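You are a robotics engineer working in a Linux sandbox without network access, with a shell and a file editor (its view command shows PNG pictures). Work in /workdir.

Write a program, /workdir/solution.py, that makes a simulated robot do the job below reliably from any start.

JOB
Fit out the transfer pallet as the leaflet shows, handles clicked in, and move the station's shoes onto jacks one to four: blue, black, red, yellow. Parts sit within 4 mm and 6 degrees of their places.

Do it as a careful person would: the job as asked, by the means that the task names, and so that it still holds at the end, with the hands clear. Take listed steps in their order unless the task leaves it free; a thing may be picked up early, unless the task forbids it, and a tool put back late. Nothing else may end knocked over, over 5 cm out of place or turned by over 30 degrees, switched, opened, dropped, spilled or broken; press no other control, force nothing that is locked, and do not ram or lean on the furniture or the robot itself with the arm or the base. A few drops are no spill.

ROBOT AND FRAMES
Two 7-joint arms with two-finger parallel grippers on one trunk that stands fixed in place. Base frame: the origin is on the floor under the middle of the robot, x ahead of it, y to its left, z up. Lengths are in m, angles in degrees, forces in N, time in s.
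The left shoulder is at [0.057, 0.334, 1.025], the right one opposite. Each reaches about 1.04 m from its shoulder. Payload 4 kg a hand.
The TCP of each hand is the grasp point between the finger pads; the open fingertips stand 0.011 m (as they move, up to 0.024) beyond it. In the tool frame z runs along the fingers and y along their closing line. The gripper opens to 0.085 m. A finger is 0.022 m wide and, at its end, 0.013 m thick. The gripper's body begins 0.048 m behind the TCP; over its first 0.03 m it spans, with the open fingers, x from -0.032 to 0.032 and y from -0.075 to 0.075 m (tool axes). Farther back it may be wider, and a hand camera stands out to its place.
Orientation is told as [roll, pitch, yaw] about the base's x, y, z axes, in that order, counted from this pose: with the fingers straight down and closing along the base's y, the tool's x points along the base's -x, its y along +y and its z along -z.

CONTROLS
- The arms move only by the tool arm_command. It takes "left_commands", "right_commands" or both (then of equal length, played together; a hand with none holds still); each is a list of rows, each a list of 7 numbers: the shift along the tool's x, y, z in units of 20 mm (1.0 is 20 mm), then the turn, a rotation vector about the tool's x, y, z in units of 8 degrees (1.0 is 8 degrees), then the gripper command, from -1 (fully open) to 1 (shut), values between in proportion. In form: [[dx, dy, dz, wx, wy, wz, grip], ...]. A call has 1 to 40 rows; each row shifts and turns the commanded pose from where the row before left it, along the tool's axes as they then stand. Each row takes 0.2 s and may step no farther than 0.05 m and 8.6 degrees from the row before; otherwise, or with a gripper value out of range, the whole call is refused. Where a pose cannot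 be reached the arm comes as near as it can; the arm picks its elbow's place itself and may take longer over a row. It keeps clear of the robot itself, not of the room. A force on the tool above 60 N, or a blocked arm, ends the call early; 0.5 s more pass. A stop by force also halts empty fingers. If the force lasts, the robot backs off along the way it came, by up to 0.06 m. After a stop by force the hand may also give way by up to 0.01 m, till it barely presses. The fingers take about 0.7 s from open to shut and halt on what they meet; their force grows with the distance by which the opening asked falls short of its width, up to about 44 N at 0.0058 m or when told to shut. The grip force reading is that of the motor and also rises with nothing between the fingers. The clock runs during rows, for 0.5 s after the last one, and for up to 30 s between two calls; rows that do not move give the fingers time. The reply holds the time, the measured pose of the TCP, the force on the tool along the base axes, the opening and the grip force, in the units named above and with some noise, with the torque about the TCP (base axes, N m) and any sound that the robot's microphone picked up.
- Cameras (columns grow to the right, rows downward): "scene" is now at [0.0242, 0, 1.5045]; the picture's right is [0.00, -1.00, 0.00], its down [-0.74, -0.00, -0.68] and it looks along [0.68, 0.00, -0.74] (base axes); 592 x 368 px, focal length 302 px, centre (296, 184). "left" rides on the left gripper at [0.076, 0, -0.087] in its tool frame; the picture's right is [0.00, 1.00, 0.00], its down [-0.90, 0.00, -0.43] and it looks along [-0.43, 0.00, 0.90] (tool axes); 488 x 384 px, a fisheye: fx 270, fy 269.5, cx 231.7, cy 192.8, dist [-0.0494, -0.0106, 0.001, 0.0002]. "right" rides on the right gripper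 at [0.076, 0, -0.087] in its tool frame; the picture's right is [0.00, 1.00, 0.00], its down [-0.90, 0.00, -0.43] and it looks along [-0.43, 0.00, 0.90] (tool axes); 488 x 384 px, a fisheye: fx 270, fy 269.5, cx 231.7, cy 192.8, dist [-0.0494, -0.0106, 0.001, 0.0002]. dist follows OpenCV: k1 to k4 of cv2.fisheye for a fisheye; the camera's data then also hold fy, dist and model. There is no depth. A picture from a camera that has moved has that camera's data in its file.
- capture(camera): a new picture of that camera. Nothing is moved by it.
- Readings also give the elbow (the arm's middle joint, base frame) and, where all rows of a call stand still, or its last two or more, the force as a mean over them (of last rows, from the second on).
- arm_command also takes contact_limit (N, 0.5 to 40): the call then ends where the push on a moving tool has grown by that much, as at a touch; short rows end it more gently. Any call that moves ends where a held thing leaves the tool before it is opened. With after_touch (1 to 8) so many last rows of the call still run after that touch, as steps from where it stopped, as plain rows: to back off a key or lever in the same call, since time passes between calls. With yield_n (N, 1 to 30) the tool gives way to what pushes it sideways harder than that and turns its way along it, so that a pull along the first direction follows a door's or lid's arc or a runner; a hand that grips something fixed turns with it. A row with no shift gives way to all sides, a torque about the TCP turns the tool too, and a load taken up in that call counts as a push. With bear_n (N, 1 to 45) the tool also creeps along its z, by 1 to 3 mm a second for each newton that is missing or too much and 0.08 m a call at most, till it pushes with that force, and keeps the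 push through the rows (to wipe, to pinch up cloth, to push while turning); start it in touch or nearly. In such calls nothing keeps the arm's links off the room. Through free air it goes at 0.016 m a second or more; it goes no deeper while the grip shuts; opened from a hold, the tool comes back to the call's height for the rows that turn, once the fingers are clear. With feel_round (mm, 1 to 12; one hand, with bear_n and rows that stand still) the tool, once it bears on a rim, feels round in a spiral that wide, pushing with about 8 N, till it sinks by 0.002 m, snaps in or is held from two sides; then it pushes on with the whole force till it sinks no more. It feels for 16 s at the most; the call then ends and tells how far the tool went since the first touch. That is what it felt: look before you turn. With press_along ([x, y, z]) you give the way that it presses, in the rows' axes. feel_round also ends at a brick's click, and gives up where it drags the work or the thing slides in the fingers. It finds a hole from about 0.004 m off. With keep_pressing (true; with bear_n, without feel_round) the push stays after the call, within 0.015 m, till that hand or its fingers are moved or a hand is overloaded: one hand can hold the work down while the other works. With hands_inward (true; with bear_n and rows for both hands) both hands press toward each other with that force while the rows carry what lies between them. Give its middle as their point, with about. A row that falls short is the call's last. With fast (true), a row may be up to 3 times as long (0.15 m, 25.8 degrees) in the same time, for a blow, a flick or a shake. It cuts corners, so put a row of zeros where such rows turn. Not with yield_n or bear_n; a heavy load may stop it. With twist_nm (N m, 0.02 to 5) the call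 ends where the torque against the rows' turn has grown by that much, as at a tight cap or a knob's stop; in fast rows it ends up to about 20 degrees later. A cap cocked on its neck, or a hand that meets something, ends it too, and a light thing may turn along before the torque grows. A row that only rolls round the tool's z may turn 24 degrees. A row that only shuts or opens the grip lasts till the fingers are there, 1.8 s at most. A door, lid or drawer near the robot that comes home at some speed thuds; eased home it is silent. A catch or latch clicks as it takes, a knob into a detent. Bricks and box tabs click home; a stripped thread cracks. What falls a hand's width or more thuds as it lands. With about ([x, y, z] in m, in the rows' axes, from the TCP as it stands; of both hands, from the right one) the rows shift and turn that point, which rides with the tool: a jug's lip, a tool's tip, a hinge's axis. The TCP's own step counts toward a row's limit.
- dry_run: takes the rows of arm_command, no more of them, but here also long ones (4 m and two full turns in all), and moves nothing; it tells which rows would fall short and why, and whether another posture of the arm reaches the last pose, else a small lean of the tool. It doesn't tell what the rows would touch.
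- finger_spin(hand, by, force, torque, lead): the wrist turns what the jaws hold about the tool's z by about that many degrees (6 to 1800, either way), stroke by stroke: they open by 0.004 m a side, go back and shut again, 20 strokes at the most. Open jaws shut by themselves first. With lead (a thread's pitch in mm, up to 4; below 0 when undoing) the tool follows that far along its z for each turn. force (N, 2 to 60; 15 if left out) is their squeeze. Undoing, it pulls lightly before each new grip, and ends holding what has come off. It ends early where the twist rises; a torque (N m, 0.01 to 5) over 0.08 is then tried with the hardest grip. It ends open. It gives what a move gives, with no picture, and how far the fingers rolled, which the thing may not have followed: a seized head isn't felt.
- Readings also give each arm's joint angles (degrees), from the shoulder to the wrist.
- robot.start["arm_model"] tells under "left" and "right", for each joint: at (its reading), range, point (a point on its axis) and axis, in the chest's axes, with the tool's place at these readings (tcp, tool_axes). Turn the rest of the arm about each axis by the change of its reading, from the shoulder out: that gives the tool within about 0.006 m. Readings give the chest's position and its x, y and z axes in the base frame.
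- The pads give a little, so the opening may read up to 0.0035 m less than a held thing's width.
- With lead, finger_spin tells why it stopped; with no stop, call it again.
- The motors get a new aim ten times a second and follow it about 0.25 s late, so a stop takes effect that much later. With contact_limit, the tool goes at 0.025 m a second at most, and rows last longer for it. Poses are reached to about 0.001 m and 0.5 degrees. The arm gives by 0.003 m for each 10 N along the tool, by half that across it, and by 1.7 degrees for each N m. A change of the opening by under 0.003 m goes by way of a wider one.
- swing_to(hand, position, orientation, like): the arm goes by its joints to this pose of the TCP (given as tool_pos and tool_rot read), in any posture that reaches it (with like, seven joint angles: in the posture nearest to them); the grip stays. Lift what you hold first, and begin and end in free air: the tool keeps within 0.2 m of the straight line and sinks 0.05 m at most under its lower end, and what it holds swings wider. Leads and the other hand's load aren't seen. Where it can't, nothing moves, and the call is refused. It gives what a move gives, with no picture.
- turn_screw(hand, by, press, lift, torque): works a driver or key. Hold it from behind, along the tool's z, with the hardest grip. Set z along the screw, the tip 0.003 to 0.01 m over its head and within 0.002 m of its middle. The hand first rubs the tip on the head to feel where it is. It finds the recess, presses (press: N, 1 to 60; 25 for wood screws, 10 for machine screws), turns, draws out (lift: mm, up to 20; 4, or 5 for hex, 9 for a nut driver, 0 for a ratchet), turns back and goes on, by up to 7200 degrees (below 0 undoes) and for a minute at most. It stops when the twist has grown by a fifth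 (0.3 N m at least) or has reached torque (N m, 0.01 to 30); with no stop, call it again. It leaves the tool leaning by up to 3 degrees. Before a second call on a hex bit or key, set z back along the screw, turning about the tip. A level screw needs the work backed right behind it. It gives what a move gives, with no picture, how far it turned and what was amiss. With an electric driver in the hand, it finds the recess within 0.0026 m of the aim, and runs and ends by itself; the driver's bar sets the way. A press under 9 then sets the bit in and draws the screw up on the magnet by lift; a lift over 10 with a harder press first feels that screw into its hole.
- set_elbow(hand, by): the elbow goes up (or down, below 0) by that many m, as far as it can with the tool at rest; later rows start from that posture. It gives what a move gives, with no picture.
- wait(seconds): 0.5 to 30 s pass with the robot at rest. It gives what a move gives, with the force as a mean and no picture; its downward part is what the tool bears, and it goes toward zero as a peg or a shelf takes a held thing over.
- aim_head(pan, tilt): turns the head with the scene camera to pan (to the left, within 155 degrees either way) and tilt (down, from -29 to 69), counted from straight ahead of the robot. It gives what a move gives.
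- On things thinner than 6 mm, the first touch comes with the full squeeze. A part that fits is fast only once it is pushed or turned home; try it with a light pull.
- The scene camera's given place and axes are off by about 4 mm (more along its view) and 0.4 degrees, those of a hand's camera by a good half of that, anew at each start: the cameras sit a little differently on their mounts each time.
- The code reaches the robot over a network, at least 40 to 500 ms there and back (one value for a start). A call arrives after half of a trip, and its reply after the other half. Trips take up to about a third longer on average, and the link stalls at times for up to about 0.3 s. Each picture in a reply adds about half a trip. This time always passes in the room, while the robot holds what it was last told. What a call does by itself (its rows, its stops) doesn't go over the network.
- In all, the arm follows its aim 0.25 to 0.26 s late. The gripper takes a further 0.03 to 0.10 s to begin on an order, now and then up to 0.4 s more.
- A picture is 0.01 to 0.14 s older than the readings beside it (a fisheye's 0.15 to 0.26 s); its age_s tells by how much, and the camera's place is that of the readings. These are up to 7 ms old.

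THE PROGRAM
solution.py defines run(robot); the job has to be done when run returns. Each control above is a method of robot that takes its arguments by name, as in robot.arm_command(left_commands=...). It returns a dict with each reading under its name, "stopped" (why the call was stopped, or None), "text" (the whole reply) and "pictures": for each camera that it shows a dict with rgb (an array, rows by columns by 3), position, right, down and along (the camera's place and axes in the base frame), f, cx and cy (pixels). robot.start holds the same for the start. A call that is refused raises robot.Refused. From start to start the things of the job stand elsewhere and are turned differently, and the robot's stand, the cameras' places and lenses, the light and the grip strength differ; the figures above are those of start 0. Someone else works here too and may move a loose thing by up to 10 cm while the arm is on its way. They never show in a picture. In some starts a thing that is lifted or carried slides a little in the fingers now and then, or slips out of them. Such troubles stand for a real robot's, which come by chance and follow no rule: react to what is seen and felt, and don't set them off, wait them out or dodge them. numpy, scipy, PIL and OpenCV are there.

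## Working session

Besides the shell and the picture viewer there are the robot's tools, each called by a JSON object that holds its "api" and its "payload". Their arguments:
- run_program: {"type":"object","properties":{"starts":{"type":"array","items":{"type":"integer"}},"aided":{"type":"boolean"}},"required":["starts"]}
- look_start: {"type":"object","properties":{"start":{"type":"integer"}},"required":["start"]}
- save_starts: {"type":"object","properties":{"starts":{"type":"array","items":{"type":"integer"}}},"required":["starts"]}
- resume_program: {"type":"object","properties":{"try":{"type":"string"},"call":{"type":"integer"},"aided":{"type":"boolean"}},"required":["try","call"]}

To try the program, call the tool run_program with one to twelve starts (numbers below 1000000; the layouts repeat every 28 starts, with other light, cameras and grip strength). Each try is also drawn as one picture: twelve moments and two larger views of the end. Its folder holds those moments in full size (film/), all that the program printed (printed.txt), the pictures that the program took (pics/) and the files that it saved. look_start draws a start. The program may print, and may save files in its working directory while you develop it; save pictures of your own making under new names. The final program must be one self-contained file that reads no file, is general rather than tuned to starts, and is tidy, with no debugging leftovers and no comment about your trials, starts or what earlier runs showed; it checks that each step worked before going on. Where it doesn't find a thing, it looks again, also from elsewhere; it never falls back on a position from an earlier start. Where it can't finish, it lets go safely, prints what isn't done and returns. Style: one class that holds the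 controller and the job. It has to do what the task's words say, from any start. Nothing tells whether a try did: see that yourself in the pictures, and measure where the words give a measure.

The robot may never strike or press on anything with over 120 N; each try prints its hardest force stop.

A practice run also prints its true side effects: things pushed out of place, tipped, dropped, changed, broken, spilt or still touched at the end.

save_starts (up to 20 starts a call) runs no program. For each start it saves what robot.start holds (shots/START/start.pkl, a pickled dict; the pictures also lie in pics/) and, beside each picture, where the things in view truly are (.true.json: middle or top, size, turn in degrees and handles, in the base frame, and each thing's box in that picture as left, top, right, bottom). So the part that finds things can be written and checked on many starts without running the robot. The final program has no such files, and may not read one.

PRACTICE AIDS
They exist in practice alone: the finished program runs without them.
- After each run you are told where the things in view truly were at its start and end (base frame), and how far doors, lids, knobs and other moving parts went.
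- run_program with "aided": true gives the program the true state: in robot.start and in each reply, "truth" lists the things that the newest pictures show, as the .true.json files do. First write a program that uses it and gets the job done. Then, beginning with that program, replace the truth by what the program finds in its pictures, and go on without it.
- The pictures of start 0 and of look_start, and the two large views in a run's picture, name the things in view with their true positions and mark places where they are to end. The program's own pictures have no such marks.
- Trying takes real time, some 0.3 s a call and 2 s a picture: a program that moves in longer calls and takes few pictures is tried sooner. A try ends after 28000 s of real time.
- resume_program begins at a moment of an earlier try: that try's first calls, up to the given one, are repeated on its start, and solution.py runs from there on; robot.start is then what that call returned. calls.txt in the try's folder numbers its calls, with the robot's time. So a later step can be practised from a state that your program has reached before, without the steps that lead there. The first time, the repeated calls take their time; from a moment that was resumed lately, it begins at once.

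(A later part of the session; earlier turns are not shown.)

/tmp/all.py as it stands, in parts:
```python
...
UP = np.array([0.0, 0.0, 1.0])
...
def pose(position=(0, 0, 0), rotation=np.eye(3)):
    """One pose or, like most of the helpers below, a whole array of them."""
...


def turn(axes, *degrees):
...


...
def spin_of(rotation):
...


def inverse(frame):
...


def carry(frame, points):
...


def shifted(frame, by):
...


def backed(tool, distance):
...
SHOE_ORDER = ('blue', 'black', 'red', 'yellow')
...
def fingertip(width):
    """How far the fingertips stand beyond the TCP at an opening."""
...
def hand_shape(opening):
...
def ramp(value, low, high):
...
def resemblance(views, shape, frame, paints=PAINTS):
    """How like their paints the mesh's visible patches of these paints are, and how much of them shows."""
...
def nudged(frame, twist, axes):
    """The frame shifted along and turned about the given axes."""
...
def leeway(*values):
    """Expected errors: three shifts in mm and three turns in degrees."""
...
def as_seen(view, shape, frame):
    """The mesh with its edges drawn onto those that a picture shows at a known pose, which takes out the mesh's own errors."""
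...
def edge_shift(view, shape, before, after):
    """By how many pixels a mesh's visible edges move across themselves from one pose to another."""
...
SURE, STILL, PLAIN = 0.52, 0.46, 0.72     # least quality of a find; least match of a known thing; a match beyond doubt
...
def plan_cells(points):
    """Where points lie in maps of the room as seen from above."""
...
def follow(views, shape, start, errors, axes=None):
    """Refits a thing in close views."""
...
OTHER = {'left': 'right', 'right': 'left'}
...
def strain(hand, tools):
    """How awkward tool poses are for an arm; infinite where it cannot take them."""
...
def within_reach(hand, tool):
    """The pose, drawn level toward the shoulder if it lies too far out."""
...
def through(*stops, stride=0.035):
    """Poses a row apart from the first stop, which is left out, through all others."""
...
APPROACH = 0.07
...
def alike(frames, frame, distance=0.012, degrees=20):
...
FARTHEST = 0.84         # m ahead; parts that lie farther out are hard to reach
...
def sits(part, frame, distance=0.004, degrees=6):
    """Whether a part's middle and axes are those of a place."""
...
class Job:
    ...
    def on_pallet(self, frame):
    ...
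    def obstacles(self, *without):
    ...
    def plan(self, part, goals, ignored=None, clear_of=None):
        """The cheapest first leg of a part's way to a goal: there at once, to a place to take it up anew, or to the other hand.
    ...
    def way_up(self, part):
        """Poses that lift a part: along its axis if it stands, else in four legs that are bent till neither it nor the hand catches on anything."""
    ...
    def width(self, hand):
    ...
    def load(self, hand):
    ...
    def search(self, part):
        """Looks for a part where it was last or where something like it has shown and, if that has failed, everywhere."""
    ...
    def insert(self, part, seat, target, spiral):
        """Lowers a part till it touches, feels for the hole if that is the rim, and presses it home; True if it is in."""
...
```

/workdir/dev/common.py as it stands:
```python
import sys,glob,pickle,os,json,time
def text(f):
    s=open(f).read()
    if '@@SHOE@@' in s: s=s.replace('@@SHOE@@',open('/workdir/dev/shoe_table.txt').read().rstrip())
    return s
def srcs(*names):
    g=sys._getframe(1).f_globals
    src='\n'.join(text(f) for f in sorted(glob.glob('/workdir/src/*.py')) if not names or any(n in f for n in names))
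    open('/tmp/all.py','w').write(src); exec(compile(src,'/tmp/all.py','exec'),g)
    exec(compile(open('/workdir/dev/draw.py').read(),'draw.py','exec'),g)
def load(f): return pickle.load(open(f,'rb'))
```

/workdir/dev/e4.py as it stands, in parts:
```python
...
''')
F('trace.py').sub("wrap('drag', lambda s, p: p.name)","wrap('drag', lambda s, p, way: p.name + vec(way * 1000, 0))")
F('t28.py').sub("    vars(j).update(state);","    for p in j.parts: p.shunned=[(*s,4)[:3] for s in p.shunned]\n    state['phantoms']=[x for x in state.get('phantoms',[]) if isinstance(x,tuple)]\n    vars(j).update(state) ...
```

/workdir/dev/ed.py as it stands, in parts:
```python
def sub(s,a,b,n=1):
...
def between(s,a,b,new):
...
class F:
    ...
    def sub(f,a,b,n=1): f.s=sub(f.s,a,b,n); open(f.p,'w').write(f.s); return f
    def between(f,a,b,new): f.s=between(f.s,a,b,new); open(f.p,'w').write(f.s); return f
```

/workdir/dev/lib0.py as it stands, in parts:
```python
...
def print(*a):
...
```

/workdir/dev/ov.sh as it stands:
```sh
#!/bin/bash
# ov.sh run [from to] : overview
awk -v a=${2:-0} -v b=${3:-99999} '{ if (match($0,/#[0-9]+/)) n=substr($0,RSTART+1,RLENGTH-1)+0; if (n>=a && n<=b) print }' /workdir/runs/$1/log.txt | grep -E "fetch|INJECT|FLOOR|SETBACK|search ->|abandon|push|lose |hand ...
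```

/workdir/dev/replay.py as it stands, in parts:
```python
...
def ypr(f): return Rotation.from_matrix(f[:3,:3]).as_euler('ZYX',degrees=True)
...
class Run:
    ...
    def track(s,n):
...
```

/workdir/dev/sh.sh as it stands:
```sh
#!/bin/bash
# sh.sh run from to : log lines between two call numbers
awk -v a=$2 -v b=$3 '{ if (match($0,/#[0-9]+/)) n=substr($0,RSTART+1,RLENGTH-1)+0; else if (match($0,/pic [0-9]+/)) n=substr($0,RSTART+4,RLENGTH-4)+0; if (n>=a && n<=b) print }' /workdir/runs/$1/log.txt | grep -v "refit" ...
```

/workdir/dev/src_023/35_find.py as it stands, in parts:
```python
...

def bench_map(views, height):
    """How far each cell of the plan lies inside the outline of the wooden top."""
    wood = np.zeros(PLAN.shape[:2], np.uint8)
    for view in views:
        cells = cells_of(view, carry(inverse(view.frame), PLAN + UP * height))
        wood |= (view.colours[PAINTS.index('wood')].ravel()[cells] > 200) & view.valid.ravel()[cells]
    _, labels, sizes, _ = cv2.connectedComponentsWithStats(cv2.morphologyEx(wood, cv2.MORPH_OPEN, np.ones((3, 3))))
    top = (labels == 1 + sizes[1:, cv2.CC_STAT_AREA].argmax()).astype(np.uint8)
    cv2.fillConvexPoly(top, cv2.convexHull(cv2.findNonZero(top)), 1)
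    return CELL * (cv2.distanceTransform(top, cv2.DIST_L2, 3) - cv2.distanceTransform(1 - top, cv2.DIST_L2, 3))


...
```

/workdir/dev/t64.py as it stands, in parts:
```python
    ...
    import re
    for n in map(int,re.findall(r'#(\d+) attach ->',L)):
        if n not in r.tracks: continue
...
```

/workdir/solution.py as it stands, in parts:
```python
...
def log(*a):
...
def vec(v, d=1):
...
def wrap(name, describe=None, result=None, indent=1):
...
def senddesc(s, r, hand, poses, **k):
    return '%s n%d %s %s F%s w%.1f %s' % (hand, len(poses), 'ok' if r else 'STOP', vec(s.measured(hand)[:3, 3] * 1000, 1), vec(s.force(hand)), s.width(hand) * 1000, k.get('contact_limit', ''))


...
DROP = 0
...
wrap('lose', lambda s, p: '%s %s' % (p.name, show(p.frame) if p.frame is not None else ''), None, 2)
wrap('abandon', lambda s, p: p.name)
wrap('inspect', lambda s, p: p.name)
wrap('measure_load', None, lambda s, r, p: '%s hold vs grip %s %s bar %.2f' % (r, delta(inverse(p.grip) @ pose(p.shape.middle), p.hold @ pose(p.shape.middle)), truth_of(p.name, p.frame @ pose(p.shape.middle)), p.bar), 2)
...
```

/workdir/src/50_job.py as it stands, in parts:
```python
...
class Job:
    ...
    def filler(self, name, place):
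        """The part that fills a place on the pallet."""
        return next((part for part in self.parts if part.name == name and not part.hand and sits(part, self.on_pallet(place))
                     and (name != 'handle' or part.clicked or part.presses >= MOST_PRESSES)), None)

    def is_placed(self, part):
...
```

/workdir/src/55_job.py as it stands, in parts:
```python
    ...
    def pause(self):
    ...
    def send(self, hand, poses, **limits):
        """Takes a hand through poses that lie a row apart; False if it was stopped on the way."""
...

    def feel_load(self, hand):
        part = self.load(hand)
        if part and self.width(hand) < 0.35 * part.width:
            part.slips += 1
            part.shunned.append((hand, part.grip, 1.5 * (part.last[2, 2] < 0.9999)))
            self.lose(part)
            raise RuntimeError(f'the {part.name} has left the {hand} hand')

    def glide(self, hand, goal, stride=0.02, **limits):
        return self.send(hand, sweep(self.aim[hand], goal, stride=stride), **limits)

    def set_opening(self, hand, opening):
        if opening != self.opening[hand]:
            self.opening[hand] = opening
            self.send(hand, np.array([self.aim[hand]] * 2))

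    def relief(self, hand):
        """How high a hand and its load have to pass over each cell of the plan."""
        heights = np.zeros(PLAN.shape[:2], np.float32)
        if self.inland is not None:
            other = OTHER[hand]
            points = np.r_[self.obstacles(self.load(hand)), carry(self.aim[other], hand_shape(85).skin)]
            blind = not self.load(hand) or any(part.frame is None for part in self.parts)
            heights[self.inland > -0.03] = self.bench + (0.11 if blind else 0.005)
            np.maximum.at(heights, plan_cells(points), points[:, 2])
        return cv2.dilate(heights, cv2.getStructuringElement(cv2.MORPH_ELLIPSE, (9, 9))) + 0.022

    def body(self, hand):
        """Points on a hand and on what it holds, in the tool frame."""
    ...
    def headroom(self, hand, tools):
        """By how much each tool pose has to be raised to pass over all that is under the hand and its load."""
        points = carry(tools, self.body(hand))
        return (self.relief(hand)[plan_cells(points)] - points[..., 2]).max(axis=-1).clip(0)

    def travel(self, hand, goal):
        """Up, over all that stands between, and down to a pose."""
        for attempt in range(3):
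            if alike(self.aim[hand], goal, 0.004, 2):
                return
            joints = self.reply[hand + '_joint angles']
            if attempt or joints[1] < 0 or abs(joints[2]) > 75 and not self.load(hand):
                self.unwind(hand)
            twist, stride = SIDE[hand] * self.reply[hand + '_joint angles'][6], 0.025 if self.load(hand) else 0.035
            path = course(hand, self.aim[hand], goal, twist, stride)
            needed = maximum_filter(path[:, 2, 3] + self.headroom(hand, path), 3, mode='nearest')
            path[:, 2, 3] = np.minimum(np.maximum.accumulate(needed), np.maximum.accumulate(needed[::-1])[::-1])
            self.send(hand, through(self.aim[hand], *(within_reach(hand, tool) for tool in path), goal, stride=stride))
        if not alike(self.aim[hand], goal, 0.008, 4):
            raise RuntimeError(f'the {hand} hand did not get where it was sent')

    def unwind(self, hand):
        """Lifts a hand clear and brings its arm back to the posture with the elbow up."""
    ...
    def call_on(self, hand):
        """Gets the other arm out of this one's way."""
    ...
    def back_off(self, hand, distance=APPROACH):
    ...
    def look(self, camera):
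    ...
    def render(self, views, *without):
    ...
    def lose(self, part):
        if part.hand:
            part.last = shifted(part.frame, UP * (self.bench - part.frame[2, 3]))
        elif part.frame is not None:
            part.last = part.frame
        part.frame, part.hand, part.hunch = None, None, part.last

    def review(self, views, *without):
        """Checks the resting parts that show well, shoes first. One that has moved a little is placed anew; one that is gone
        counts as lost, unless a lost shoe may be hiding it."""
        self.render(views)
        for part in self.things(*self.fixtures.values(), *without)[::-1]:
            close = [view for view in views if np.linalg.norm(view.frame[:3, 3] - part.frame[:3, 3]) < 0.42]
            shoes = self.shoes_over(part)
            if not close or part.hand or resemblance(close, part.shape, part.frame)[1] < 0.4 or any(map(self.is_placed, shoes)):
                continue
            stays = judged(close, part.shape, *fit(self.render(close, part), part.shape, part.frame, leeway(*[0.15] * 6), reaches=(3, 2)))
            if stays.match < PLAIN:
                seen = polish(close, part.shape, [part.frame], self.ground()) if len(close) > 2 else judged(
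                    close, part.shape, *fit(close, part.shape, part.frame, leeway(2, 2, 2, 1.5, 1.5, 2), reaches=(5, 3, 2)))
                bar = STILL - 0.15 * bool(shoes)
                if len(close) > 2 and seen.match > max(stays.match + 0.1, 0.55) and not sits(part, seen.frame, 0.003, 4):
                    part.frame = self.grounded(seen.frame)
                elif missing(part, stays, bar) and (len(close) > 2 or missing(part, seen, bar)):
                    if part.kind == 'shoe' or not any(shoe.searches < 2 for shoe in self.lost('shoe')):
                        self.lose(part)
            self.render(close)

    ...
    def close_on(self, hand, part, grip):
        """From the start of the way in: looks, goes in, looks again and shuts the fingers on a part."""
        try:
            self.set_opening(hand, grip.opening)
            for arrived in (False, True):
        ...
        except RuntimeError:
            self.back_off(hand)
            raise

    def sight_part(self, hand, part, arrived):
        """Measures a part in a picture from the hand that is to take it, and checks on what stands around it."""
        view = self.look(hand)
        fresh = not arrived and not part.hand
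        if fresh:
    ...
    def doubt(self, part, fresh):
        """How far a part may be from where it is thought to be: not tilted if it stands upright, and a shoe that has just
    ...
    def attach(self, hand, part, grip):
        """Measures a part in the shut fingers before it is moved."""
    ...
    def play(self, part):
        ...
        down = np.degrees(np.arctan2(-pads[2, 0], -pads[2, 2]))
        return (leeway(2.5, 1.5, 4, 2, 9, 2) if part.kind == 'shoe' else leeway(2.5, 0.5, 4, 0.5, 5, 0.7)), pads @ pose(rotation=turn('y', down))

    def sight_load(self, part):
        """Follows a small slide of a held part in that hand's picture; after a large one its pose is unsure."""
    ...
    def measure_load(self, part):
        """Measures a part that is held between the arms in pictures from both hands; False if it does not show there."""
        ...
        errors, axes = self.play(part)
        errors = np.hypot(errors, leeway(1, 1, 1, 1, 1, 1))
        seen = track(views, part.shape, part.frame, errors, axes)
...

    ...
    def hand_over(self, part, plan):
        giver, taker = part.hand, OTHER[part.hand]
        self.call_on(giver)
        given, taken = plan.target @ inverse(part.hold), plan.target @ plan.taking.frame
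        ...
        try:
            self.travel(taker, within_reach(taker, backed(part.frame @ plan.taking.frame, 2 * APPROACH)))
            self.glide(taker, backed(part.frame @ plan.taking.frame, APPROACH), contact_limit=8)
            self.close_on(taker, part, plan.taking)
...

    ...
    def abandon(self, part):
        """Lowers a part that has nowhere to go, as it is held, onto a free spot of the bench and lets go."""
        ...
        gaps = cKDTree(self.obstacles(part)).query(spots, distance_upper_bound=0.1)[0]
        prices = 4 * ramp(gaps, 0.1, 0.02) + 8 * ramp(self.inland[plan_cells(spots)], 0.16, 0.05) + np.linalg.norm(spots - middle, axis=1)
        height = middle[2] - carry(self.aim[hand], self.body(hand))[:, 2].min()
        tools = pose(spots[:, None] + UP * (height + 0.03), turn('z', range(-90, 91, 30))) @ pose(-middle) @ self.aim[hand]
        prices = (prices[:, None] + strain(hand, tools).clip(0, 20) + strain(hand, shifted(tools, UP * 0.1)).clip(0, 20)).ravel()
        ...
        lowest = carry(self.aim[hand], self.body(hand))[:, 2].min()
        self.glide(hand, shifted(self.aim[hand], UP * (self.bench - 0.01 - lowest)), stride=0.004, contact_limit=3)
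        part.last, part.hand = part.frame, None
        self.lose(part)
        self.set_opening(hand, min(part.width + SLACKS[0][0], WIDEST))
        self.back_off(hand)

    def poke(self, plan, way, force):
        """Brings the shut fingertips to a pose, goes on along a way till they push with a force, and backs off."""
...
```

```bash
cd /workdir; cat > dev/t67.py <<'E'
import re,glob,os
for d in sorted(glob.glob('/workdir/runs/02[235]_*')):
    L=open(d+'/log.txt').read().split('\n')
    if any('INJECT' in l for l in L): tag='inj'
    else: tag=''
    gf=re.search(r'grip force ([\d.]+)','\n'.join(L))
    out=[];cur=None
    for l in L:
        m=re.search(r'fetch (\w+) \[(.*?)\]\[(.*?)\] cost (\S+) (\w+) at \[(-?\d+)',l)
        if m:
            cur=m.group(1) in('blue','black','red','yellow')
            if cur:
                a=[int(x) for x in m.group(3).split()]
                out.append(' | %s%s %s%s'%(m.group(1)[:3],'' if abs(a[1])+abs(a[2])<8 else str(a[1:]).replace(' ',''),m.group(5)[0].upper(),m.group(6)))
        if not cur: continue
        m=re.search(r'hand_over cost \S+ at \[(-?\d+) -?\d+ (-?\d+)',l)
        if m: out.append(' h%s'%m.group(1))
        m=re.search(r'set_down cost \S+ (\w+)',l)
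        if m: out.append(' '+m.group(1)[:2])
        if 'UNSURE' in l: out.append(' ?')
        if 'has left' in l: out.append(' DROP')
        if 'abandon' in l: out.append(' ab')
        if ' push ' in l: out.append(' push')
    print(os.path.basename(d),tag,gf.group(1),''.join(out)[:420])
E
python3 dev/t67.py
```

```text
022_start155  42.5  | blu L-20 pa DROP | bla L-25 st | blu[6,-86] L-98 ? DROP | blu[5,-80] L-129 push | blu[3,-85] L-91 h-29 DROP | yel L-25 st | blu[4,-81] L-94 h-27 DROP | blu[4,-79] L-91 ? DROP | blu[4,-78] L-94 h-27 DROPTraceback (most recent call last):
  File "/workdir/dev/t67.py", line 24, in <module>
    print(os.path.basename(d),tag,gf.group(1),''.join(out)[:420])
                                  ^^^^^^^^
AttributeError: 'NoneType' object has no attribute 'group'
```

```bash
cd /workdir; sed -i "s/gf.group(1)/gf and gf.group(1)/" dev/t67.py; python3 dev/t67.py
```

```text
022_start155  42.5  | blu L-20 pa DROP | bla L-25 st | blu[6,-86] L-98 ? DROP | blu[5,-80] L-129 push | blu[3,-85] L-91 h-29 DROP | yel L-25 st | blu[4,-81] L-94 h-27 DROP | blu[4,-79] L-91 ? DROP | blu[4,-78] L-94 h-27 DROP
022_start157  None 
022_start158 inj 35.8  | blu L-20 pa DROP | bla L-28 st | yel L-19 st | yel[-10,6] L-26 st | yel L-28 st st | yel[-5,-9] L-26 st | yel L-28 st | yel[-13,-83] L-134 push | yel[-2,-96] R-91 No ? h-19 st DROP | blu[-23,-35] L-31 ? h-87 pa pa | bla L-28 st DROP | bla[-37,1] R-91 DROP | bla[-36,0] R-7 pa DROP | blu[-1,9] R-25 st | blu R-25 pa | bla[-7,180] L-13
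022_start163 inj 32.0  | bla L-28 st | blu L-28 st | blu R-25 pa | bla L-25 st | bla R-28 pa | red[-31,0] L-35 h-91 ? pa | yel R-25 pa | yel R-25 st | yel R-25 pa
022_start164 inj 22.8  | bla L-26 st | blu L-28 pa ? DROP | blu[-42,26] L-90 ? h-13 st | blu R-25 pa | bla L-25 st | bla R-25 pa | red[-31,1] L-36 h-87 pa ? h-13 st ? DROP | bla R-17 pa ? ? h-30 ? h-27 pa ? h-94 ? h-31 pa | red[4,-164] R-21 push | bla R-28 pa ? ? pa DROP | red[5,-166] R-41 push | red[6,-176] L-12 h-25 h-25 pa | yel R-16 pa
022_start165 inj 27.4  | blu L-20 pa ? h-31 h-31 ? h-38 h-83 pa | bla R-25 pa DROP | bla[-18,70] L-45 push | bla[-19,69] L-45 push | bla[-19,69] R-4 push | bla[-17,75] L-46 ? h-4 h-28 st | bla R-25 pa | red L-25 st | red R-25 pa | yel R-16 pa
022_start166 inj 26.1  | blu R-20 pa | bla R-28 pa pa | red[-24,0] R-29 pa DROP | blu R-20 st | blu R-20 pa | yel L-25 st DROP | red[-12,-112] R-106 push | red[-12,-143] L-23 ? DROP | blu R-13 pa | red[16,-112] R-106 push | red[16,-111] R-95 ? h-13 h-13 h-26 pa pa | yel[13,-33] L-13 st | yel R-25 pa
022_start181 inj 23.2  | blu L-20 pa | bla R-25 pa | red[12,-80] L-140 push | red[12,-81] L-141 push | red[9,-80] L-99 h-32 ? h-25 st DROP | red[5,90] L-95 ? h-26 pa pa | yel R-16 pa
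023_start157  22.4  | blu L-28 pa | bla R-25 pa | red L-26 st | red R-25 pa | yel R-20 pa
023_start200  28.5 
023_start201  45.1  | blu L-90 pa | bla R-28 pa | red[5,89] L-95 h-15 pa | yel R-25 pa | blu R-25 st | blu R-25 pa
023_start203  42.8  | blu L-20 pa | bla R-25 pa | red[5,78] L-98 h-26 h-25 h-25 st | red R-25 pa | yel R-16 pa
023_start204  26.6  | blu[-31,1] R-24 pa | bla R-25 pa ? pa | red[5,-78] L-91 h-19 h-19 pa | yel R-16 pa
023_start205  28.0  | bla L-26 st | blu L-28 pa | bla L-26 st ? ? st | bla L-12 st | bla R-25 pa | red[5,78] L-99 h-32 h-25 h-25 st ? ? st | red R-25 pa | yel R-20 pa
023_start207  22.0  | blu L-20 st | blu L-20 ? st | blu L-20 ? pa ? ? st | blu L-20 st | blu L-20 pa | bla R-25 pa | red L-25 st ? ? h-31 ? h-39 h-91 ? h-19 st st | red R-25 pa | yel R-28 pa pa
023_start208  32.2  | blu L-20 pa | bla R-25 pa | red L-25 st | red R-25 pa | yel R-16 pa
023_start210  22.1  | bla L-28 st | blu L-20 st DROP | yel L-31 DROP | yel L-38 push | yel L-38 push | yel L-38 push | yel L-93 DROP | yel L-38 push | yel R-38 push | yel R-38 st ? ? st | blu[-21,59] R-98 ? DROP | blu[-27,18] R-5 push | blu[-20,44] R22 push push | bla L-16 st | bla R-16 pa | red[-31,1] R-26 pa | yel R-25 pa ? h-31 ? h-15 pa
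025_start211  24.0  | blu L-16 pa | bla R-25 DROP | bla R-25 pa | red[-31,0] L-23 h-91 ? st | red R-25 pa | yel R-16 pa
025_start212  42.2  | blu L-16 pa | bla R-25 pa | red[4,78] L-98 ? h-13 h-25 st | red R-25 pa | yel R-16 pa
025_start214  26.6  | blu L-16 pa ? pa | bla R-25 pa | red L-25 st st | red R-25 pa | yel R-16 pa
025_start215  32.1  | blu L-90 pa | bla R-28 pa | red L-32 | red L-38 h-91 h-91 ? h-13 st | red R-25 pa | yel R-25 ? pa ? ? pa
025_start216  36.6  | blu L-25 pa pa | bla R-16 pa pa | red L-26 st | red R-16 pa | yel L-25 st | yel R-16 pa
025_start217  42.7  | bla L-28 st st | blu L-16 pa | bla[0,-25] L-25 st DROP | yel L-25 st | bla[-24,51] L-32 push | bla[4,79] L-94 ? DROP | bla[3,78] L-94 h-27 h-12 pa | red[-30,1] L-39 h-91 pa | yel R-25 pa | yel R-25 st | yel R-25 pa | yel R-25 st | red[0,-10] R-28 | red[0,-13] R-31 st | bla R-90 h-16 st | blu[-4,-10] L-28 st | blu L-16 pa | bla L-16 h-87 pa | red R-31 pa pa | yel R-25 pa
025_start218  37.6  | blu R-16 pa | bla R-28 pa DROP | yel L-25 st DROP | yel R-16 ab | bla[1,-129] L-93 h-16 pa | red[4,78] L-95 h-15 pa
025_start219  25.3  | bla L-28 st | blu L-28 st | blu R-25 pa | bla L-25 st | bla R-28 pa | red[-31,0] L-35 h-91 pa pa | yel R-25 pa
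025_start220  20.9  | blu L-25 pa | bla R-25 pa | red[-31,0] L-36 h-87 ? h-32 h-32 h-32 h-26 pa | yel L-25 st | yel R-25 pa | blu R-28 pa
025_start221  36.8  | blu L-16 pa | bla R-25 pa | red L-25 st | red R-25 pa | yel R-16 pa
```

```bash
cd /workdir; cp -r src dev/src_025; cat dev/ed.py; dev/ov.sh 025_start217 100 380 150; cat src/10_geometry.py | sed -n 1,60p
```

```text
def sub(s,a,b,n=1):
    assert s.count(a)>=1,a
    assert n==0 or s.count(a)==n,(s.count(a),a)
    return s.replace(a,b)
def between(s,a,b,new):
    i=s.index(a); k=s.index(b,i) if b else len(s)
    return s[:i]+new+s[k:]
class F:
    def __init__(f,name):
        import glob; f.p=glob.glob('/workdir/src/%s*'%name)[0] if name[0].isdigit() else '/workdir/dev/'+name; f.s=open(f.p).read()
    def sub(f,a,b,n=1): f.s=sub(f.s,a,b,n); open(f.p,'w').write(f.s); return f
    def between(f,a,b,new): f.s=between(f.s,a,b,new); open(f.p,'w').write(f.s); return f
#102 set_down c3.9 station [817 317 785] tilt 27 az -7 s0.0
#117 lose black [817 317 785]
#132 search -> | [817 299 795][4 0 -25] (26s)
#132 fetch handle [592 -255 743][90 0 0] c0.7 right at [5 0 36] w 14 o 40 tilt 15 az 90 s0.4
#147 set_down c0.3 pallet [759 -48 750] tilt 15 az -1 s0.2
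#163 fetch post [552 229 740][-85 0 0] c0.7 right at [-9 0 31] w 35 o 60 tilt 30 az 95 s0.2
#178 set_down c0.3 pallet [816 -202 750][180 0 0] tilt 30 az -0 s0.2
#187 fetch post [593 160 743][-180 0 0] c0.8 right at [-3 0 37] w 35 o 52 tilt 15 az 0 s0.2
#202 set_down c0.2 pallet [817 -290 750][180 0 0] tilt 15 az 0 s0.2
#203 lose post [617 111 829][179 0 0]
SETBACK the post has left the right hand
#218 search -> | [593 171 755][0 0 65] (43s)
#218 fetch post [592 92 746][180 0 -22] c1.1 right at [-3 0 37] w 35 o 60 tilt 27 az 54 s0.4
#234 set_down c0.4 pallet [818 -377 750][-180 0 0] tilt 15 az -0 s0.1
#242 fetch post [604 365 740][-37 0 0] c3.4 left at [-2 0 49] w 35 o 60 tilt 45 az -37 s1.0
#258 set_down c1.1 pallet [816 -113 750] tilt 45 az -1 s0.6
#271 fetch post [593 171 755][0 0 65] c7.2 left at [0 -7 52] w 67 o 85 tilt 70 az -90 s1.1
SETBACK the left hand met something on its way to the post
#278 fetch post [593 167 751][1 -1 64] c7.7 left at [0 -17 49] w 67 o 85 tilt 41 az -88 s0.1
#292 hand_over c6.0 at [1 0 44] w 35 o 61
#320 set_down c0.1 pallet [816 -289 750] tilt 15 az 0 s0.1
#333 fetch rest [531 59 740][167 0 0] c0.4 right at [0 -5 67] w 12 o 40 tilt 15 az 77 s0.1
#348 set_down c0.3 pallet [700 -113 750][180 0 0] tilt 15 az 89 s0.3
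#357 fetch rest [636 -36 740][-62 0 0] c0.3 right at [0 0 66] w 12 o 40 tilt 0 az 72 s0.0
#371 set_down c0.3 pallet [702 -202 750] tilt 0 az 135 s0.3
#380 fetch rest [539 -188 740][-179 0 0] c0.4 right at [0 5 67] w 12 o 40 tilt 15 az -89 s0.1
"""Fits out the shoe transfer pallet: handles, jack posts, toe rests, then the four shoes.

Every thing has a small mesh. It is found by colour in the hand cameras' pictures and placed exactly by
fitting the mesh's edges. A part goes to its place in one hand, or from hand to hand where one arm
cannot do both ends of the move. Poses are 4 x 4 matrices in metres; meshes are drawn in millimetres.
"""
from contextlib import suppress
from functools import lru_cache
from itertools import product
from types import SimpleNamespace

import cv2
import numpy as np
from scipy.ndimage import gaussian_filter, maximum_filter, minimum_filter1d
from scipy.spatial import cKDTree
from scipy.spatial.transform import Rotation

MM = 0.001
UP = np.array([0.0, 0.0, 1.0])


# ---------------------------------------------------------------- poses

def pose(position=(0, 0, 0), rotation=np.eye(3)):
    """One pose or, like most of the helpers below, a whole array of them."""
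    matrix = np.zeros(np.broadcast_shapes(np.shape(position)[:-1], np.shape(rotation)[:-2]) + (4, 4))
    matrix[..., :3, :3], matrix[..., :3, 3], matrix[..., 3, 3] = rotation, position, 1
    return matrix


def turn(axes, *degrees):
    angles = np.stack(np.broadcast_arrays(*degrees), axis=-1)
    return Rotation.from_euler(axes, angles.reshape(-1, len(axes)), degrees=True).as_matrix().reshape(*angles.shape[:-1], 3, 3)


def spin(vector):
    return Rotation.from_rotvec(vector).as_matrix()


def spin_of(rotation):
    return Rotation.from_matrix(rotation).as_rotvec()


def inverse(frame):
    return pose(-(frame[..., None, :3, 3] @ frame[..., :3, :3])[..., 0, :], frame[..., :3, :3].swapaxes(-1, -2))


def carry(frame, points):
    origin = frame[..., :3, 3].reshape(*frame.shape[:-2], *[1] * (np.ndim(points) - 1), 3)
    return np.asarray(points) @ frame[..., :3, :3].swapaxes(-1, -2) + origin


def shifted(frame, by):
    return pose(frame[..., :3, 3] + by, frame[..., :3, :3])


def backed(tool, distance):
    return shifted(tool, -distance * tool[..., :3, 2])
```

```bash
cd /workdir; dev/sh.sh 025_start217 86 118 220; python3 dev/replay.py 025_start217 102 105 117 2>&1 | tail -1
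```

```text
track black pic 88 m0.75 l0.91 c0.8 base [-0.2 0.5 0][0 0 0.2] T[0.5 0.2 -0.8] y180 t0
follow black pic 92 m0.65 l0.67 c0.5 pads [0 -0.2 0][0 0 0.2] 
follow black pic 96 m0.53 l0.60 c0.5 pads [0 1.1 0][0 0 -1] 
#96 attach -> grip force 41.6 width 43.2 bar 0.47 
follow black pic 99 m0.59 l0.58 c0.5 pads [0.4 -1.7 0.1][2.9 1.4 -0.4] 
#99 sight_load -> [1.2 -2.2 0.5][2.7 1.4 1.9] T[1 3.1 -0.5] y-179 t2 
#99 t257 deliver black
#99 t257 set_down cost 4.2 station [817 317 785][0 0 0] tilt 29 az -2 str 0.1
follow black pic 102 m0.57 l0.56 c0.5 pads [-0.1 -1.2 -1][1.9 1.6 -0.2] 
#102 sight_load -> [1.5 -3.4 -0.5][4.5 3 2.6] T[1.1 4.1 -0.3] y-179 t5 (3s)
#102 t264 deliver black
#102 t264 set_down cost 3.9 station [817 317 785][0 0 0] tilt 27 az -7 str 0.0
follow black pic 105 m0.55 l0.56 c0.5 pads [0 -0.1 -0.3][0.3 0.9 -0.2] 
#105 sight_load -> [1.5 -3.4 -0.5][4.5 3 2.6] T[1.3 4.9 0.4] y-179 t7 (3s)
#106 left n31 STOP [778.8 314.5 889.8] F[-0.6 -0.2 -0.9] w43.2 3
#107 the left tool went since the first touch: [-0.0027, -0.0022, -0.013] / stopped in row 1 (left hand): it sank and bears again, or is held from two sides; the commanded pose is now the measured one
#107 left n1 STOP [777.3 313.3 875.6] F[-0.6 -0.9 -1.5] w42.8 
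#109 left n10 STOP [777.6 313.4 875.3] F[-1 -0.4 -0.1] w42.8 6
#111 left n12 STOP [776.7 312.3 874.3] F[-0.4 -1.2 0.2] w42.8 10
#113 insert -> True [-0.5 -5.5 3.2][-1.5 -0.8 -0.1] (14s)
#117 t294 lose black [817 317 785][0 0 0]
#117 t294 search black
```

View /workdir/view/a.png

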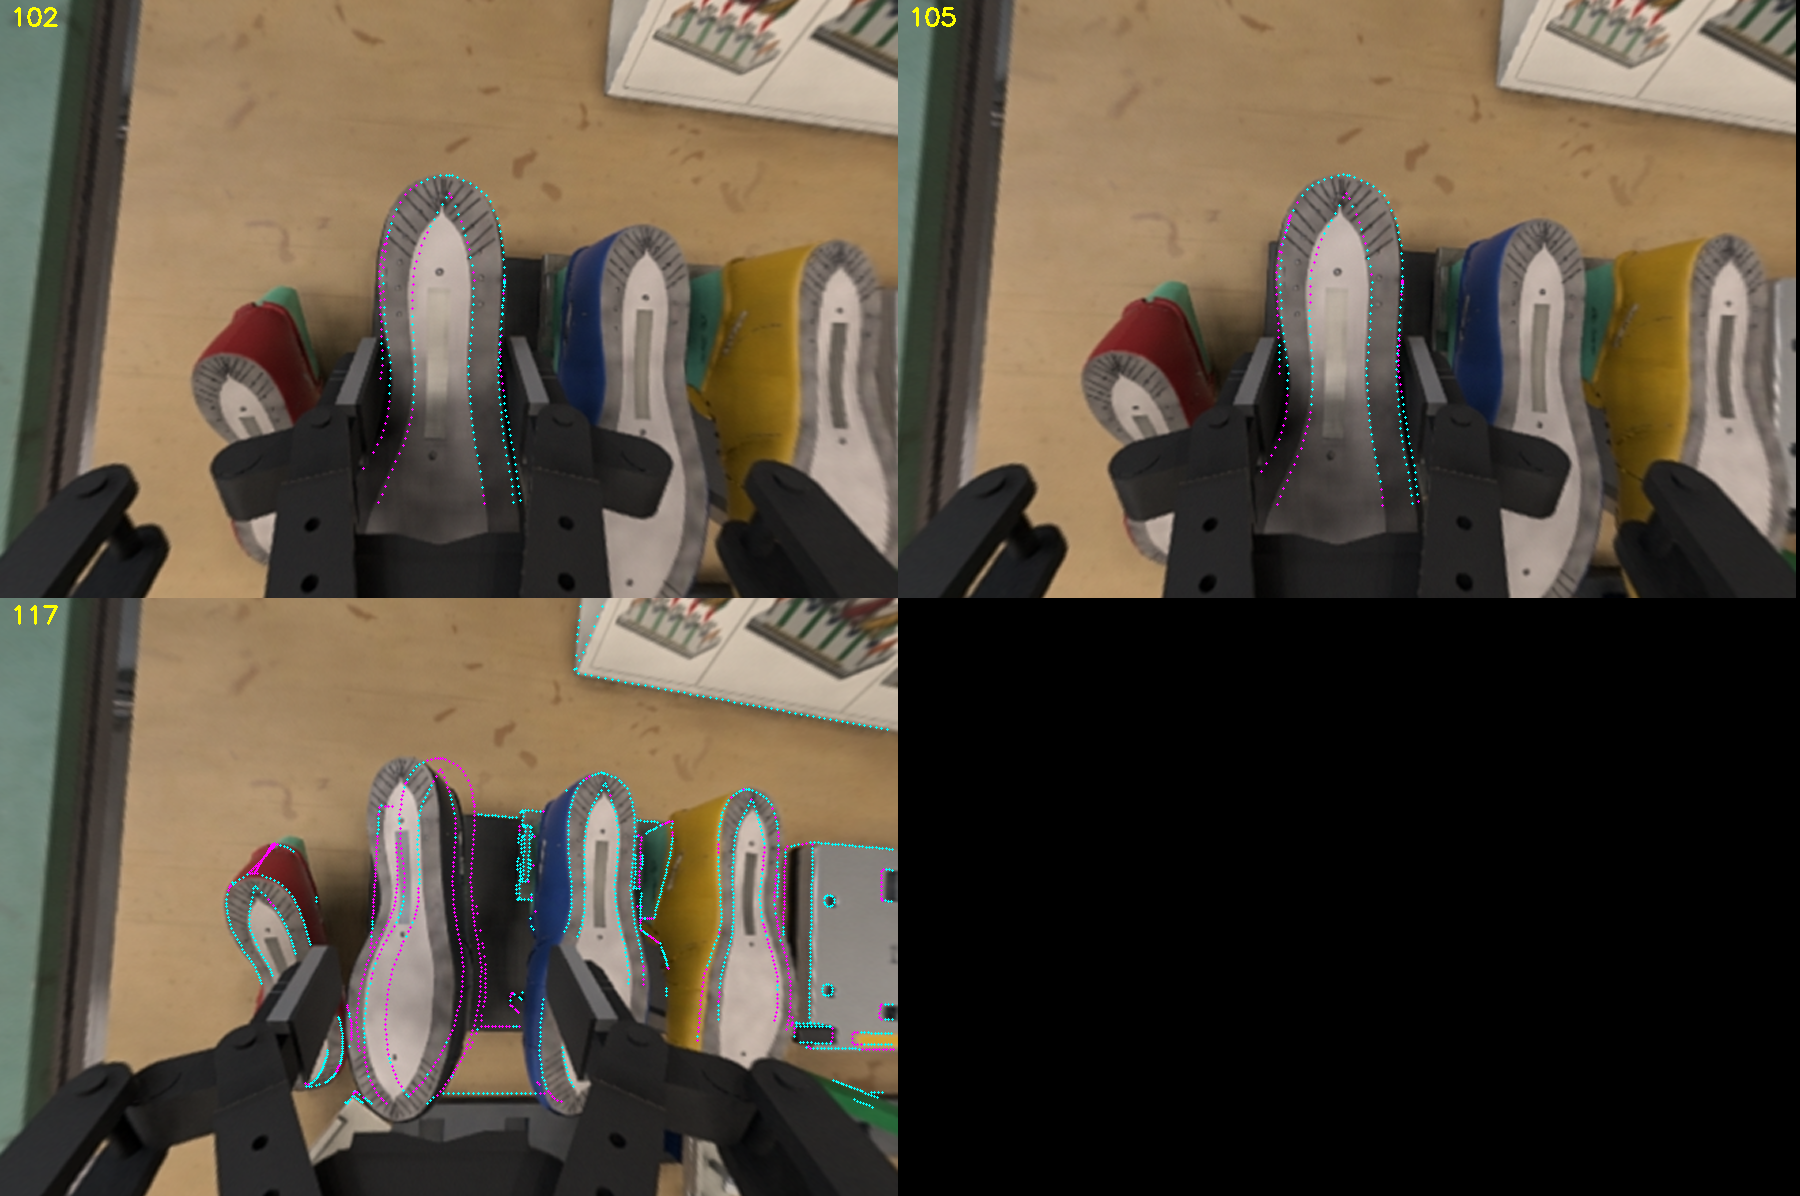

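```bash
cd /workdir; cat > dev/t68.py <<'E'
import sys; sys.path.insert(0,'/workdir/dev')
from replay import *
import re
cv2.setNumThreads(1)
PRI={'now':(2.5,1.5,4,2,9,2),'mid':(2.5,0.8,4,1,9,1.2),'tight':(2.5,0.4,4,0.5,9,0.7),'none':(2.5,0.1,4,0.1,9,0.1)}
out=[]
for d in sorted(glob.glob('/workdir/runs/02[235]_*'))[int(sys.argv[1])::2]:
    r=Run(d)
    if not r.pics: continue
    eps=[];cur=None;name=None
    for l in open(d+'/log.txt'):
        m=re.search(r'fetch (\w+)',l)
        if m: name=m.group(1); cur=None
        if 'hand_over' in l or 'inspect' in l or 'insert' in l or 'STOP' in l or 'INJECT' in l: cur=None
        m=re.search(r'#(\d+) attach',l)
        if m and name in SHOE_ORDER and int(m.group(1)) in r.tracks: cur=[int(m.group(1))]; eps.append(cur)
        m=re.search(r'#(\d+) sight_load',l)
        if m and cur: cur.append(int(m.group(1)))
    for ep in eps:
        if len(ep)<2 or any(n not in r.tracks for n in ep): continue
        v0,shape,_,_,_,f0=r.track(ep[0]); hand=v0.camera
        if f0[2,2]<0.9999: continue
        seeming=as_seen(v0,shape,f0); w=v0.width[hand]+0.001
        vs=[r.track(n)[0] for n in ep[1:]]
        row={}
        for key,pr in PRI.items():
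            hold=inverse(v0.aim[hand])@f0
            for v in vs:
                aim=v.aim[hand]; fr=aim@hold
                pads=backed(aim,0.01-fingertip(w)); down=np.degrees(np.arctan2(-pads[2,0],-pads[2,2]))
                s=follow([v],seeming,fr,leeway(*pr),pads@pose(rotation=turn('y',down)))
                sag=abs(spin_of(s.frame[:3,:3]@fr[:3,:3].T)@aim[:3,1])>np.radians(1.2)
                if sag or edge_shift(v,seeming,fr,s.frame)>2.5: fr=s.frame; hold=inverse(aim)@fr
            mid=carry(fr,shape.middle)
            T=min((x for x in v.truth if 'shoe' in x['name']),key=lambda x:np.linalg.norm(mid-x['centre']))
            row[key]=np.r_[(mid-T['centre'])*1000,(ypr(fr)[0]-T['yaw'])%360-180,np.degrees(np.arccos(fr[2,2]))-T['tilt'],s.match,ypr(fr)[2],T['tilt']]
        out.append((os.path.basename(d),ep[-1],row))
pickle.dump(out,open('/tmp/t68_%s.pkl'%sys.argv[1],'wb'))
E
(OMP_NUM_THREADS=1 python3 dev/t68.py 0 & OMP_NUM_THREADS=1 python3 dev/t68.py 1; wait) 2>&1 | tail -3; python3 - <<'E'
import pickle,numpy as np
np.set_printoptions(precision=2,suppress=True,linewidth=200)
o=pickle.load(open('/tmp/t68_0.pkl','rb'))+pickle.load(open('/tmp/t68_1.pkl','rb'))
o=[x for x in o if abs(x[2]['now'][:3]).max()<8]
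print(len(o))
for k in o[0][2]:
    a=np.array([x[2][k] for x in o]); print(k,'mean',a.mean(0)[:6],'sd',a.std(0)[:6],'n|y|>2.5',(abs(a[:,1])>2.5).sum(), 'tilt>2.5',(abs(a[:,4])>2.5).sum())
for x in o:
    if max(abs(x[2][k][1]) for k in x[2])>2.8: print(x[0],x[1],*[x[2][k][[1,3,4,5]].round(1) for k in x[2]],x[2]['now'][7])
E
```

```text
134
now mean [ 0.49 -0.49  0.42  0.34 -0.67  0.58] sd [1.06 1.18 1.49 0.99 1.46 0.07] n|y|>2.5 6 tilt>2.5 12
mid mean [ 0.49 -0.59  0.42  0.34 -0.59  0.58] sd [1.07 1.07 1.47 0.97 1.32 0.07] n|y|>2.5 5 tilt>2.5 8
tight mean [ 0.49 -0.6   0.41  0.31 -0.49  0.58] sd [1.05 1.1  1.41 0.99 1.26 0.07] n|y|>2.5 6 tilt>2.5 6
none mean [ 0.43 -0.53  0.56  0.2  -0.06  0.58] sd [1.27 1.13 1.73 1.12 1.81 0.07] n|y|>2.5 6 tilt>2.5 11
023_start207 486 [ 2.8 -0.3 -0.4  0.1] [ 2.9 -0.3 -0.3  0.1] [ 3.  -0.3 -0.3  0.1] [ 3.1 -0.4 -0.2  0.1] 2.0
025_start217 105 [ 4.9 -1.2 -6.8  0.6] [ 2.1 -0.5 -2.1  0.6] [ 2.  -2.1 -1.4  0.6] [ 2.  -2.1 -1.4  0.6] 7.0
025_start214 426 [-3.2  3.  -0.8  0.5] [-3.2  3.  -0.8  0.5] [-3.2  2.4  0.   0.5] [-3.2  3.  -0.8  0.5] 1.0
025_start216 478 [-1.8  1.  -6.   0.6] [-2.4  1.1 -4.9  0.6] [-3.5  2.   0.   0.6] [-3.5  2.   0.   0.6] 6.0
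025_start216 588 [-3.1  1.6 -0.6  0.6] [-3.1  1.6 -0.6  0.6] [-3.1  1.6 -0.5  0.6] [-3.2  1.8 -0.4  0.6] 2.0
```

```bash
cd /workdir/dev; python3 - <<'E'
from ed import *
f=F('55')
f.between("    def feel_load(self, hand):","    def glide(",'''    def feel_load(self, hand):
        """Notices when a part has left the fingers, or has slid so far that they hold it by a thinner place."""
        part = self.load(hand)
        if part and self.width(hand) < 0.35 * part.width:
            part.slips += 1
            part.shunned.append((hand, part.grip, 1.5 * (part.last[2, 2] < 0.9999)))
            self.pause()
            if self.width(hand) > 0.003:
                part.width, part.unsure = self.width(hand) + 0.001, True
                raise RuntimeError(f'the {part.name} has slid far in the fingers')
            self.lose(part)
            raise RuntimeError(f'the {part.name} has left the {hand} hand')

''')
f.sub('''            self.send(hand, through(self.aim[hand], *(within_reach(hand, tool) for tool in path), goal, stride=stride))
''','''            self.send(hand, through(self.aim[hand], *(within_reach(hand, tool) for tool in path), goal, stride=stride))
            if self.reply['stopped']:
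                self.glide(hand, shifted(self.aim[hand], 0.03 * UP), contact_limit=10)
                raise RuntimeError(f'the {hand} arm has met something')
''')
f.sub('''            other = OTHER[hand]
            points = np.r_[self.obstacles(self.load(hand)), carry(self.aim[other], hand_shape(85).skin)]
''','''            points = np.r_[self.obstacles(self.load(hand)), carry(self.aim[OTHER[hand]], hand_shape(85).skin)]
''')
f.sub("if not close or part.hand or resemblance(","if not close or part.hand or part.clicked or resemblance(")
f.sub('''        part.last = part.frame
        self.attach(hand, part, plan.grip)
        self.send(hand, through(self.aim[hand], *(within_reach(hand, tool) for tool in self.way_up(part)), stride=0.005))
        part.clicked, part.presses = False, 0
        self.sight_load(part)
''','''        part.last = part.frame
        self.attach(hand, part, plan.grip)
        self.lift(part)
        self.sight_load(part)

    def lift(self, part):
        """Lifts a part out of where it rests. Where it catches it is rocked a little, and in the end left there."""
        hand, start, force = part.hand, self.aim[part.hand], 40 if part.clicked else 15
        part.clicked, part.presses = False, 0
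        for _ in range(8):
            self.send(hand, through(self.aim[hand], *(within_reach(hand, tool) for tool in self.way_up(part)), stride=0.005), contact_limit=force)
            if not self.reply['stopped']:
                return
            self.glide(hand, nudged(start, self.chance.normal(size=6) * leeway(0, 0, 0, 2, 2, 2), part.last), stride=0.005)
        self.glide(hand, start)
        part.shunned.append((hand, part.grip, 4))
        self.let_go(part)
        raise RuntimeError(f'the {part.name} is stuck')
''')
f.sub('''        self.glide(hand, shifted(self.aim[hand], UP * (self.bench - 0.01 - lowest)), stride=0.004, contact_limit=3)
        part.last, part.hand = part.frame, None
''','''        self.glide(hand, shifted(self.aim[hand], UP * (self.bench - 0.01 - lowest)), stride=0.004, contact_limit=3)
        self.let_go(part)

    def let_go(self, part):
        """Opens the hand where a part bears on something; how it then lies has to be looked for."""
        hand, part.hand = part.hand, None
''')
f.sub("+ np.linalg.norm(spots - middle, axis=1)\n","+ np.linalg.norm(spots - middle, axis=1)\n        prices += 8 * ramp(spots[:, 0], FARTHEST - 0.06, FARTHEST + 0.1)\n")
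f.sub('''        return (leeway(2.5, 1.5, 4, 2, 9, 2) if part.kind == 'shoe' else leeway(2.5, 0.5, 4, 0.5, 5, 0.7)), pads @ pose(rotation=turn('y', down))''',
'''        return leeway(2.5, 0.5, 4, 0.6, 9 if part.kind == 'shoe' else 5, 0.8), pads @ pose(rotation=turn('y', down))''')
f.sub("errors = np.hypot(errors, leeway(1, 1, 1, 1, 1, 1))","errors = np.hypot(errors, leeway(1, 1.5, 1, 2, 1, 2))")
f.between("        giver, taker = part.hand, OTHER[part.hand]\n","        try:\n            self.travel(taker",'''        def skins(frame):
            taken = frame @ plan.taking.frame
            return np.concatenate([carry(tool, self.body(taker)) for tool in (taken, backed(taken, 2 * APPROACH))])

        giver, taker = part.hand, OTHER[part.hand]
        self.call_on(giver)
        given, taken, relief = plan.target @ inverse(part.hold), plan.target @ plan.taking.frame, self.relief(giver)
        shifts = np.array(list(product((-0.06, -0.03, 0, 0.03), (-0.06, -0.03, 0, 0.03, 0.06), [0.0])))
        shifts[:, 2] = under(relief, np.r_[carry(given, self.body(giver)), skins(plan.target)] + shifts[:, None])
        effort = sum(strain(hand, shifted(tool, shifts)).clip(0, 20) for hand, tool in ((giver, given), (taker, taken), (taker, backed(taken, APPROACH))))
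        self.travel(giver, within_reach(giver, shifted(given, shifts[(effort + 15 * np.linalg.norm(shifts, axis=1)).argmin()])))
        before = part.hold
        if not self.measure_load(part):
            return self.abandon(part)
        if not alike(before @ plan.taking.frame, part.hold @ plan.taking.frame, 0.008, 8) or under(relief, skins(part.frame)) > 0.02:
            return
''')
f.sub('''        points = carry(tools, self.body(hand))
        return (self.relief(hand)[plan_cells(points)] - points[..., 2]).max(axis=-1).clip(0)
''','''        return under(self.relief(hand), carry(tools, self.body(hand)))
''')
f.sub('''        self.back_off(hand)
        self.review([self.look(hand)])
''','''        self.back_off(hand)
        view = self.look(hand)
        if part.kind == 'shoe' and target.depth:
            seen = track(self.render([view], part), part.shape, seat, *self.doubt(part, False))
            part.frame = seen.frame if seen.match > PLAIN else seat
        self.review([view])
''')
f=F('35')
f.sub('''def bench_map(''','''def under(heights, points):
    """How far the deepest of each set of points lies under a map of heights."""
    return (heights[plan_cells(points)] - points[..., 2]).max(axis=-1).clip(0)


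def bench_map(''')
f=F('50')
f.sub('''        return next((part for part in self.parts if part.name == name and not part.hand and sits(part, self.on_pallet(place))
''','''        return next((part for part in self.parts if part.name == name and not part.hand
                     and sits(part, self.on_pallet(place), 0.003 if name in SHOE_ORDER else 0.004)
''')
E
sed -n '/def hand_over/,/def set_down/p' ../src/55_job.py; grep -n "w0\.[0-9] \|w[0-3]\.[0-9]" ../runs/025*/log.txt | head -8 | cut -c1-160
```

```text
    def hand_over(self, part, plan):
        def skins(frame):
            taken = frame @ plan.taking.frame
            return np.concatenate([carry(tool, self.body(taker)) for tool in (taken, backed(taken, 2 * APPROACH))])

        giver, taker = part.hand, OTHER[part.hand]
        self.call_on(giver)
        given, taken, relief = plan.target @ inverse(part.hold), plan.target @ plan.taking.frame, self.relief(giver)
        shifts = np.array(list(product((-0.06, -0.03, 0, 0.03), (-0.06, -0.03, 0, 0.03, 0.06), [0.0])))
        shifts[:, 2] = under(relief, np.r_[carry(given, self.body(giver)), skins(plan.target)] + shifts[:, None])
        effort = sum(strain(hand, shifted(tool, shifts)).clip(0, 20) for hand, tool in ((giver, given), (taker, taken), (taker, backed(taken, APPROACH))))
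        self.travel(giver, within_reach(giver, shifted(given, shifts[(effort + 15 * np.linalg.norm(shifts, axis=1)).argmin()])))
        before = part.hold
        if not self.measure_load(part):
            return self.abandon(part)
        if not alike(before @ plan.taking.frame, part.hold @ plan.taking.frame, 0.008, 8) or under(relief, skins(part.frame)) > 0.02:
            return
        try:
            self.travel(taker, within_reach(taker, backed(part.frame @ plan.taking.frame, 2 * APPROACH)))
            self.glide(taker, backed(part.frame @ plan.taking.frame, APPROACH), contact_limit=8)
            self.close_on(taker, part, plan.taking)
        except RuntimeError:
            part.shunned.append((taker, plan.taking.frame, 4))
            raise
        release = part.width + SLACKS[0][0]
        self.attach(taker, part, plan.taking)
        self.set_opening(giver, min(release, WIDEST))
        self.back_off(giver, 2 * APPROACH)
        self.call_on(taker)
        self.sight_load(part)

    def set_down(self, part, plan):
../runs/025_start211/log.txt:42:      #87 right n9 STOP [754.6 -443.9 837.1] F[-2.4 0.1 2.9] w0.1 20
../runs/025_start212/log.txt:57:      #113 right n9 STOP [754.7 -53.4 837.7] F[-1 -0.4 1.5] w0.0 20
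../runs/025_start215/log.txt:60:      #116 right n9 STOP [753.6 -100.1 837.2] F[0 0.6 2] w0.2 20
../runs/025_start215/log.txt:165:      #277 right n23 STOP [703.6 -337.4 872.1] F[-0.5 -0.2 -0.4] w0.0 
../runs/025_start217/log.txt:402:      #777 right n9 STOP [755.1 -443.7 838.2] F[-2.4 0.3 2.9] w0.0 20
../runs/025_start217/log.txt:405:      #781 right n9 STOP [752.4 -444.2 836.3] F[-3 0.4 4.2] w0.0 30
../runs/025_start217/log.txt:572:      #1137 right n9 STOP [752.5 -445.4 836.7] F[-2.2 0.9 3] w0.0 20
```

```bash
cd /workdir/dev; python3 - <<'E'
from ed import *
f=F('55')
f.sub('''    def relief(self, hand):
        """How high a hand and its load have to pass over each cell of the plan."""''','''    def relief(self, hand, *others):
        """How high a hand and its load have to pass over each cell of the plan, to clear all things and the other hands."""''')
f.sub("points = np.r_[self.obstacles(self.load(hand)), carry(self.aim[OTHER[hand]], hand_shape(85).skin)]","points = np.concatenate([self.obstacles(self.load(hand)), *(carry(self.aim[other], hand_shape(85).skin) for other in others)])")
f.sub("under(self.relief(hand), carry","under(self.relief(hand, OTHER[hand]), carry")
f=F('trace.py')
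f.sub("""vec(s.force(hand)), s.width(hand) * 1000, k.get('contact_limit', ''))""","""vec(s.force(hand)), s.width(hand) * 1000, k.get('contact_limit', ''))""")
f.sub("wrap('abandon', lambda s, p: p.name)","wrap('abandon', lambda s, p: p.name)\nwrap('let_go', lambda s, p: p.name, None, 2)")
E
cd ..; python3 dev/build.py trace resume=runs/025_start218/state0135.z stop=215
```

```text
(no output)
```

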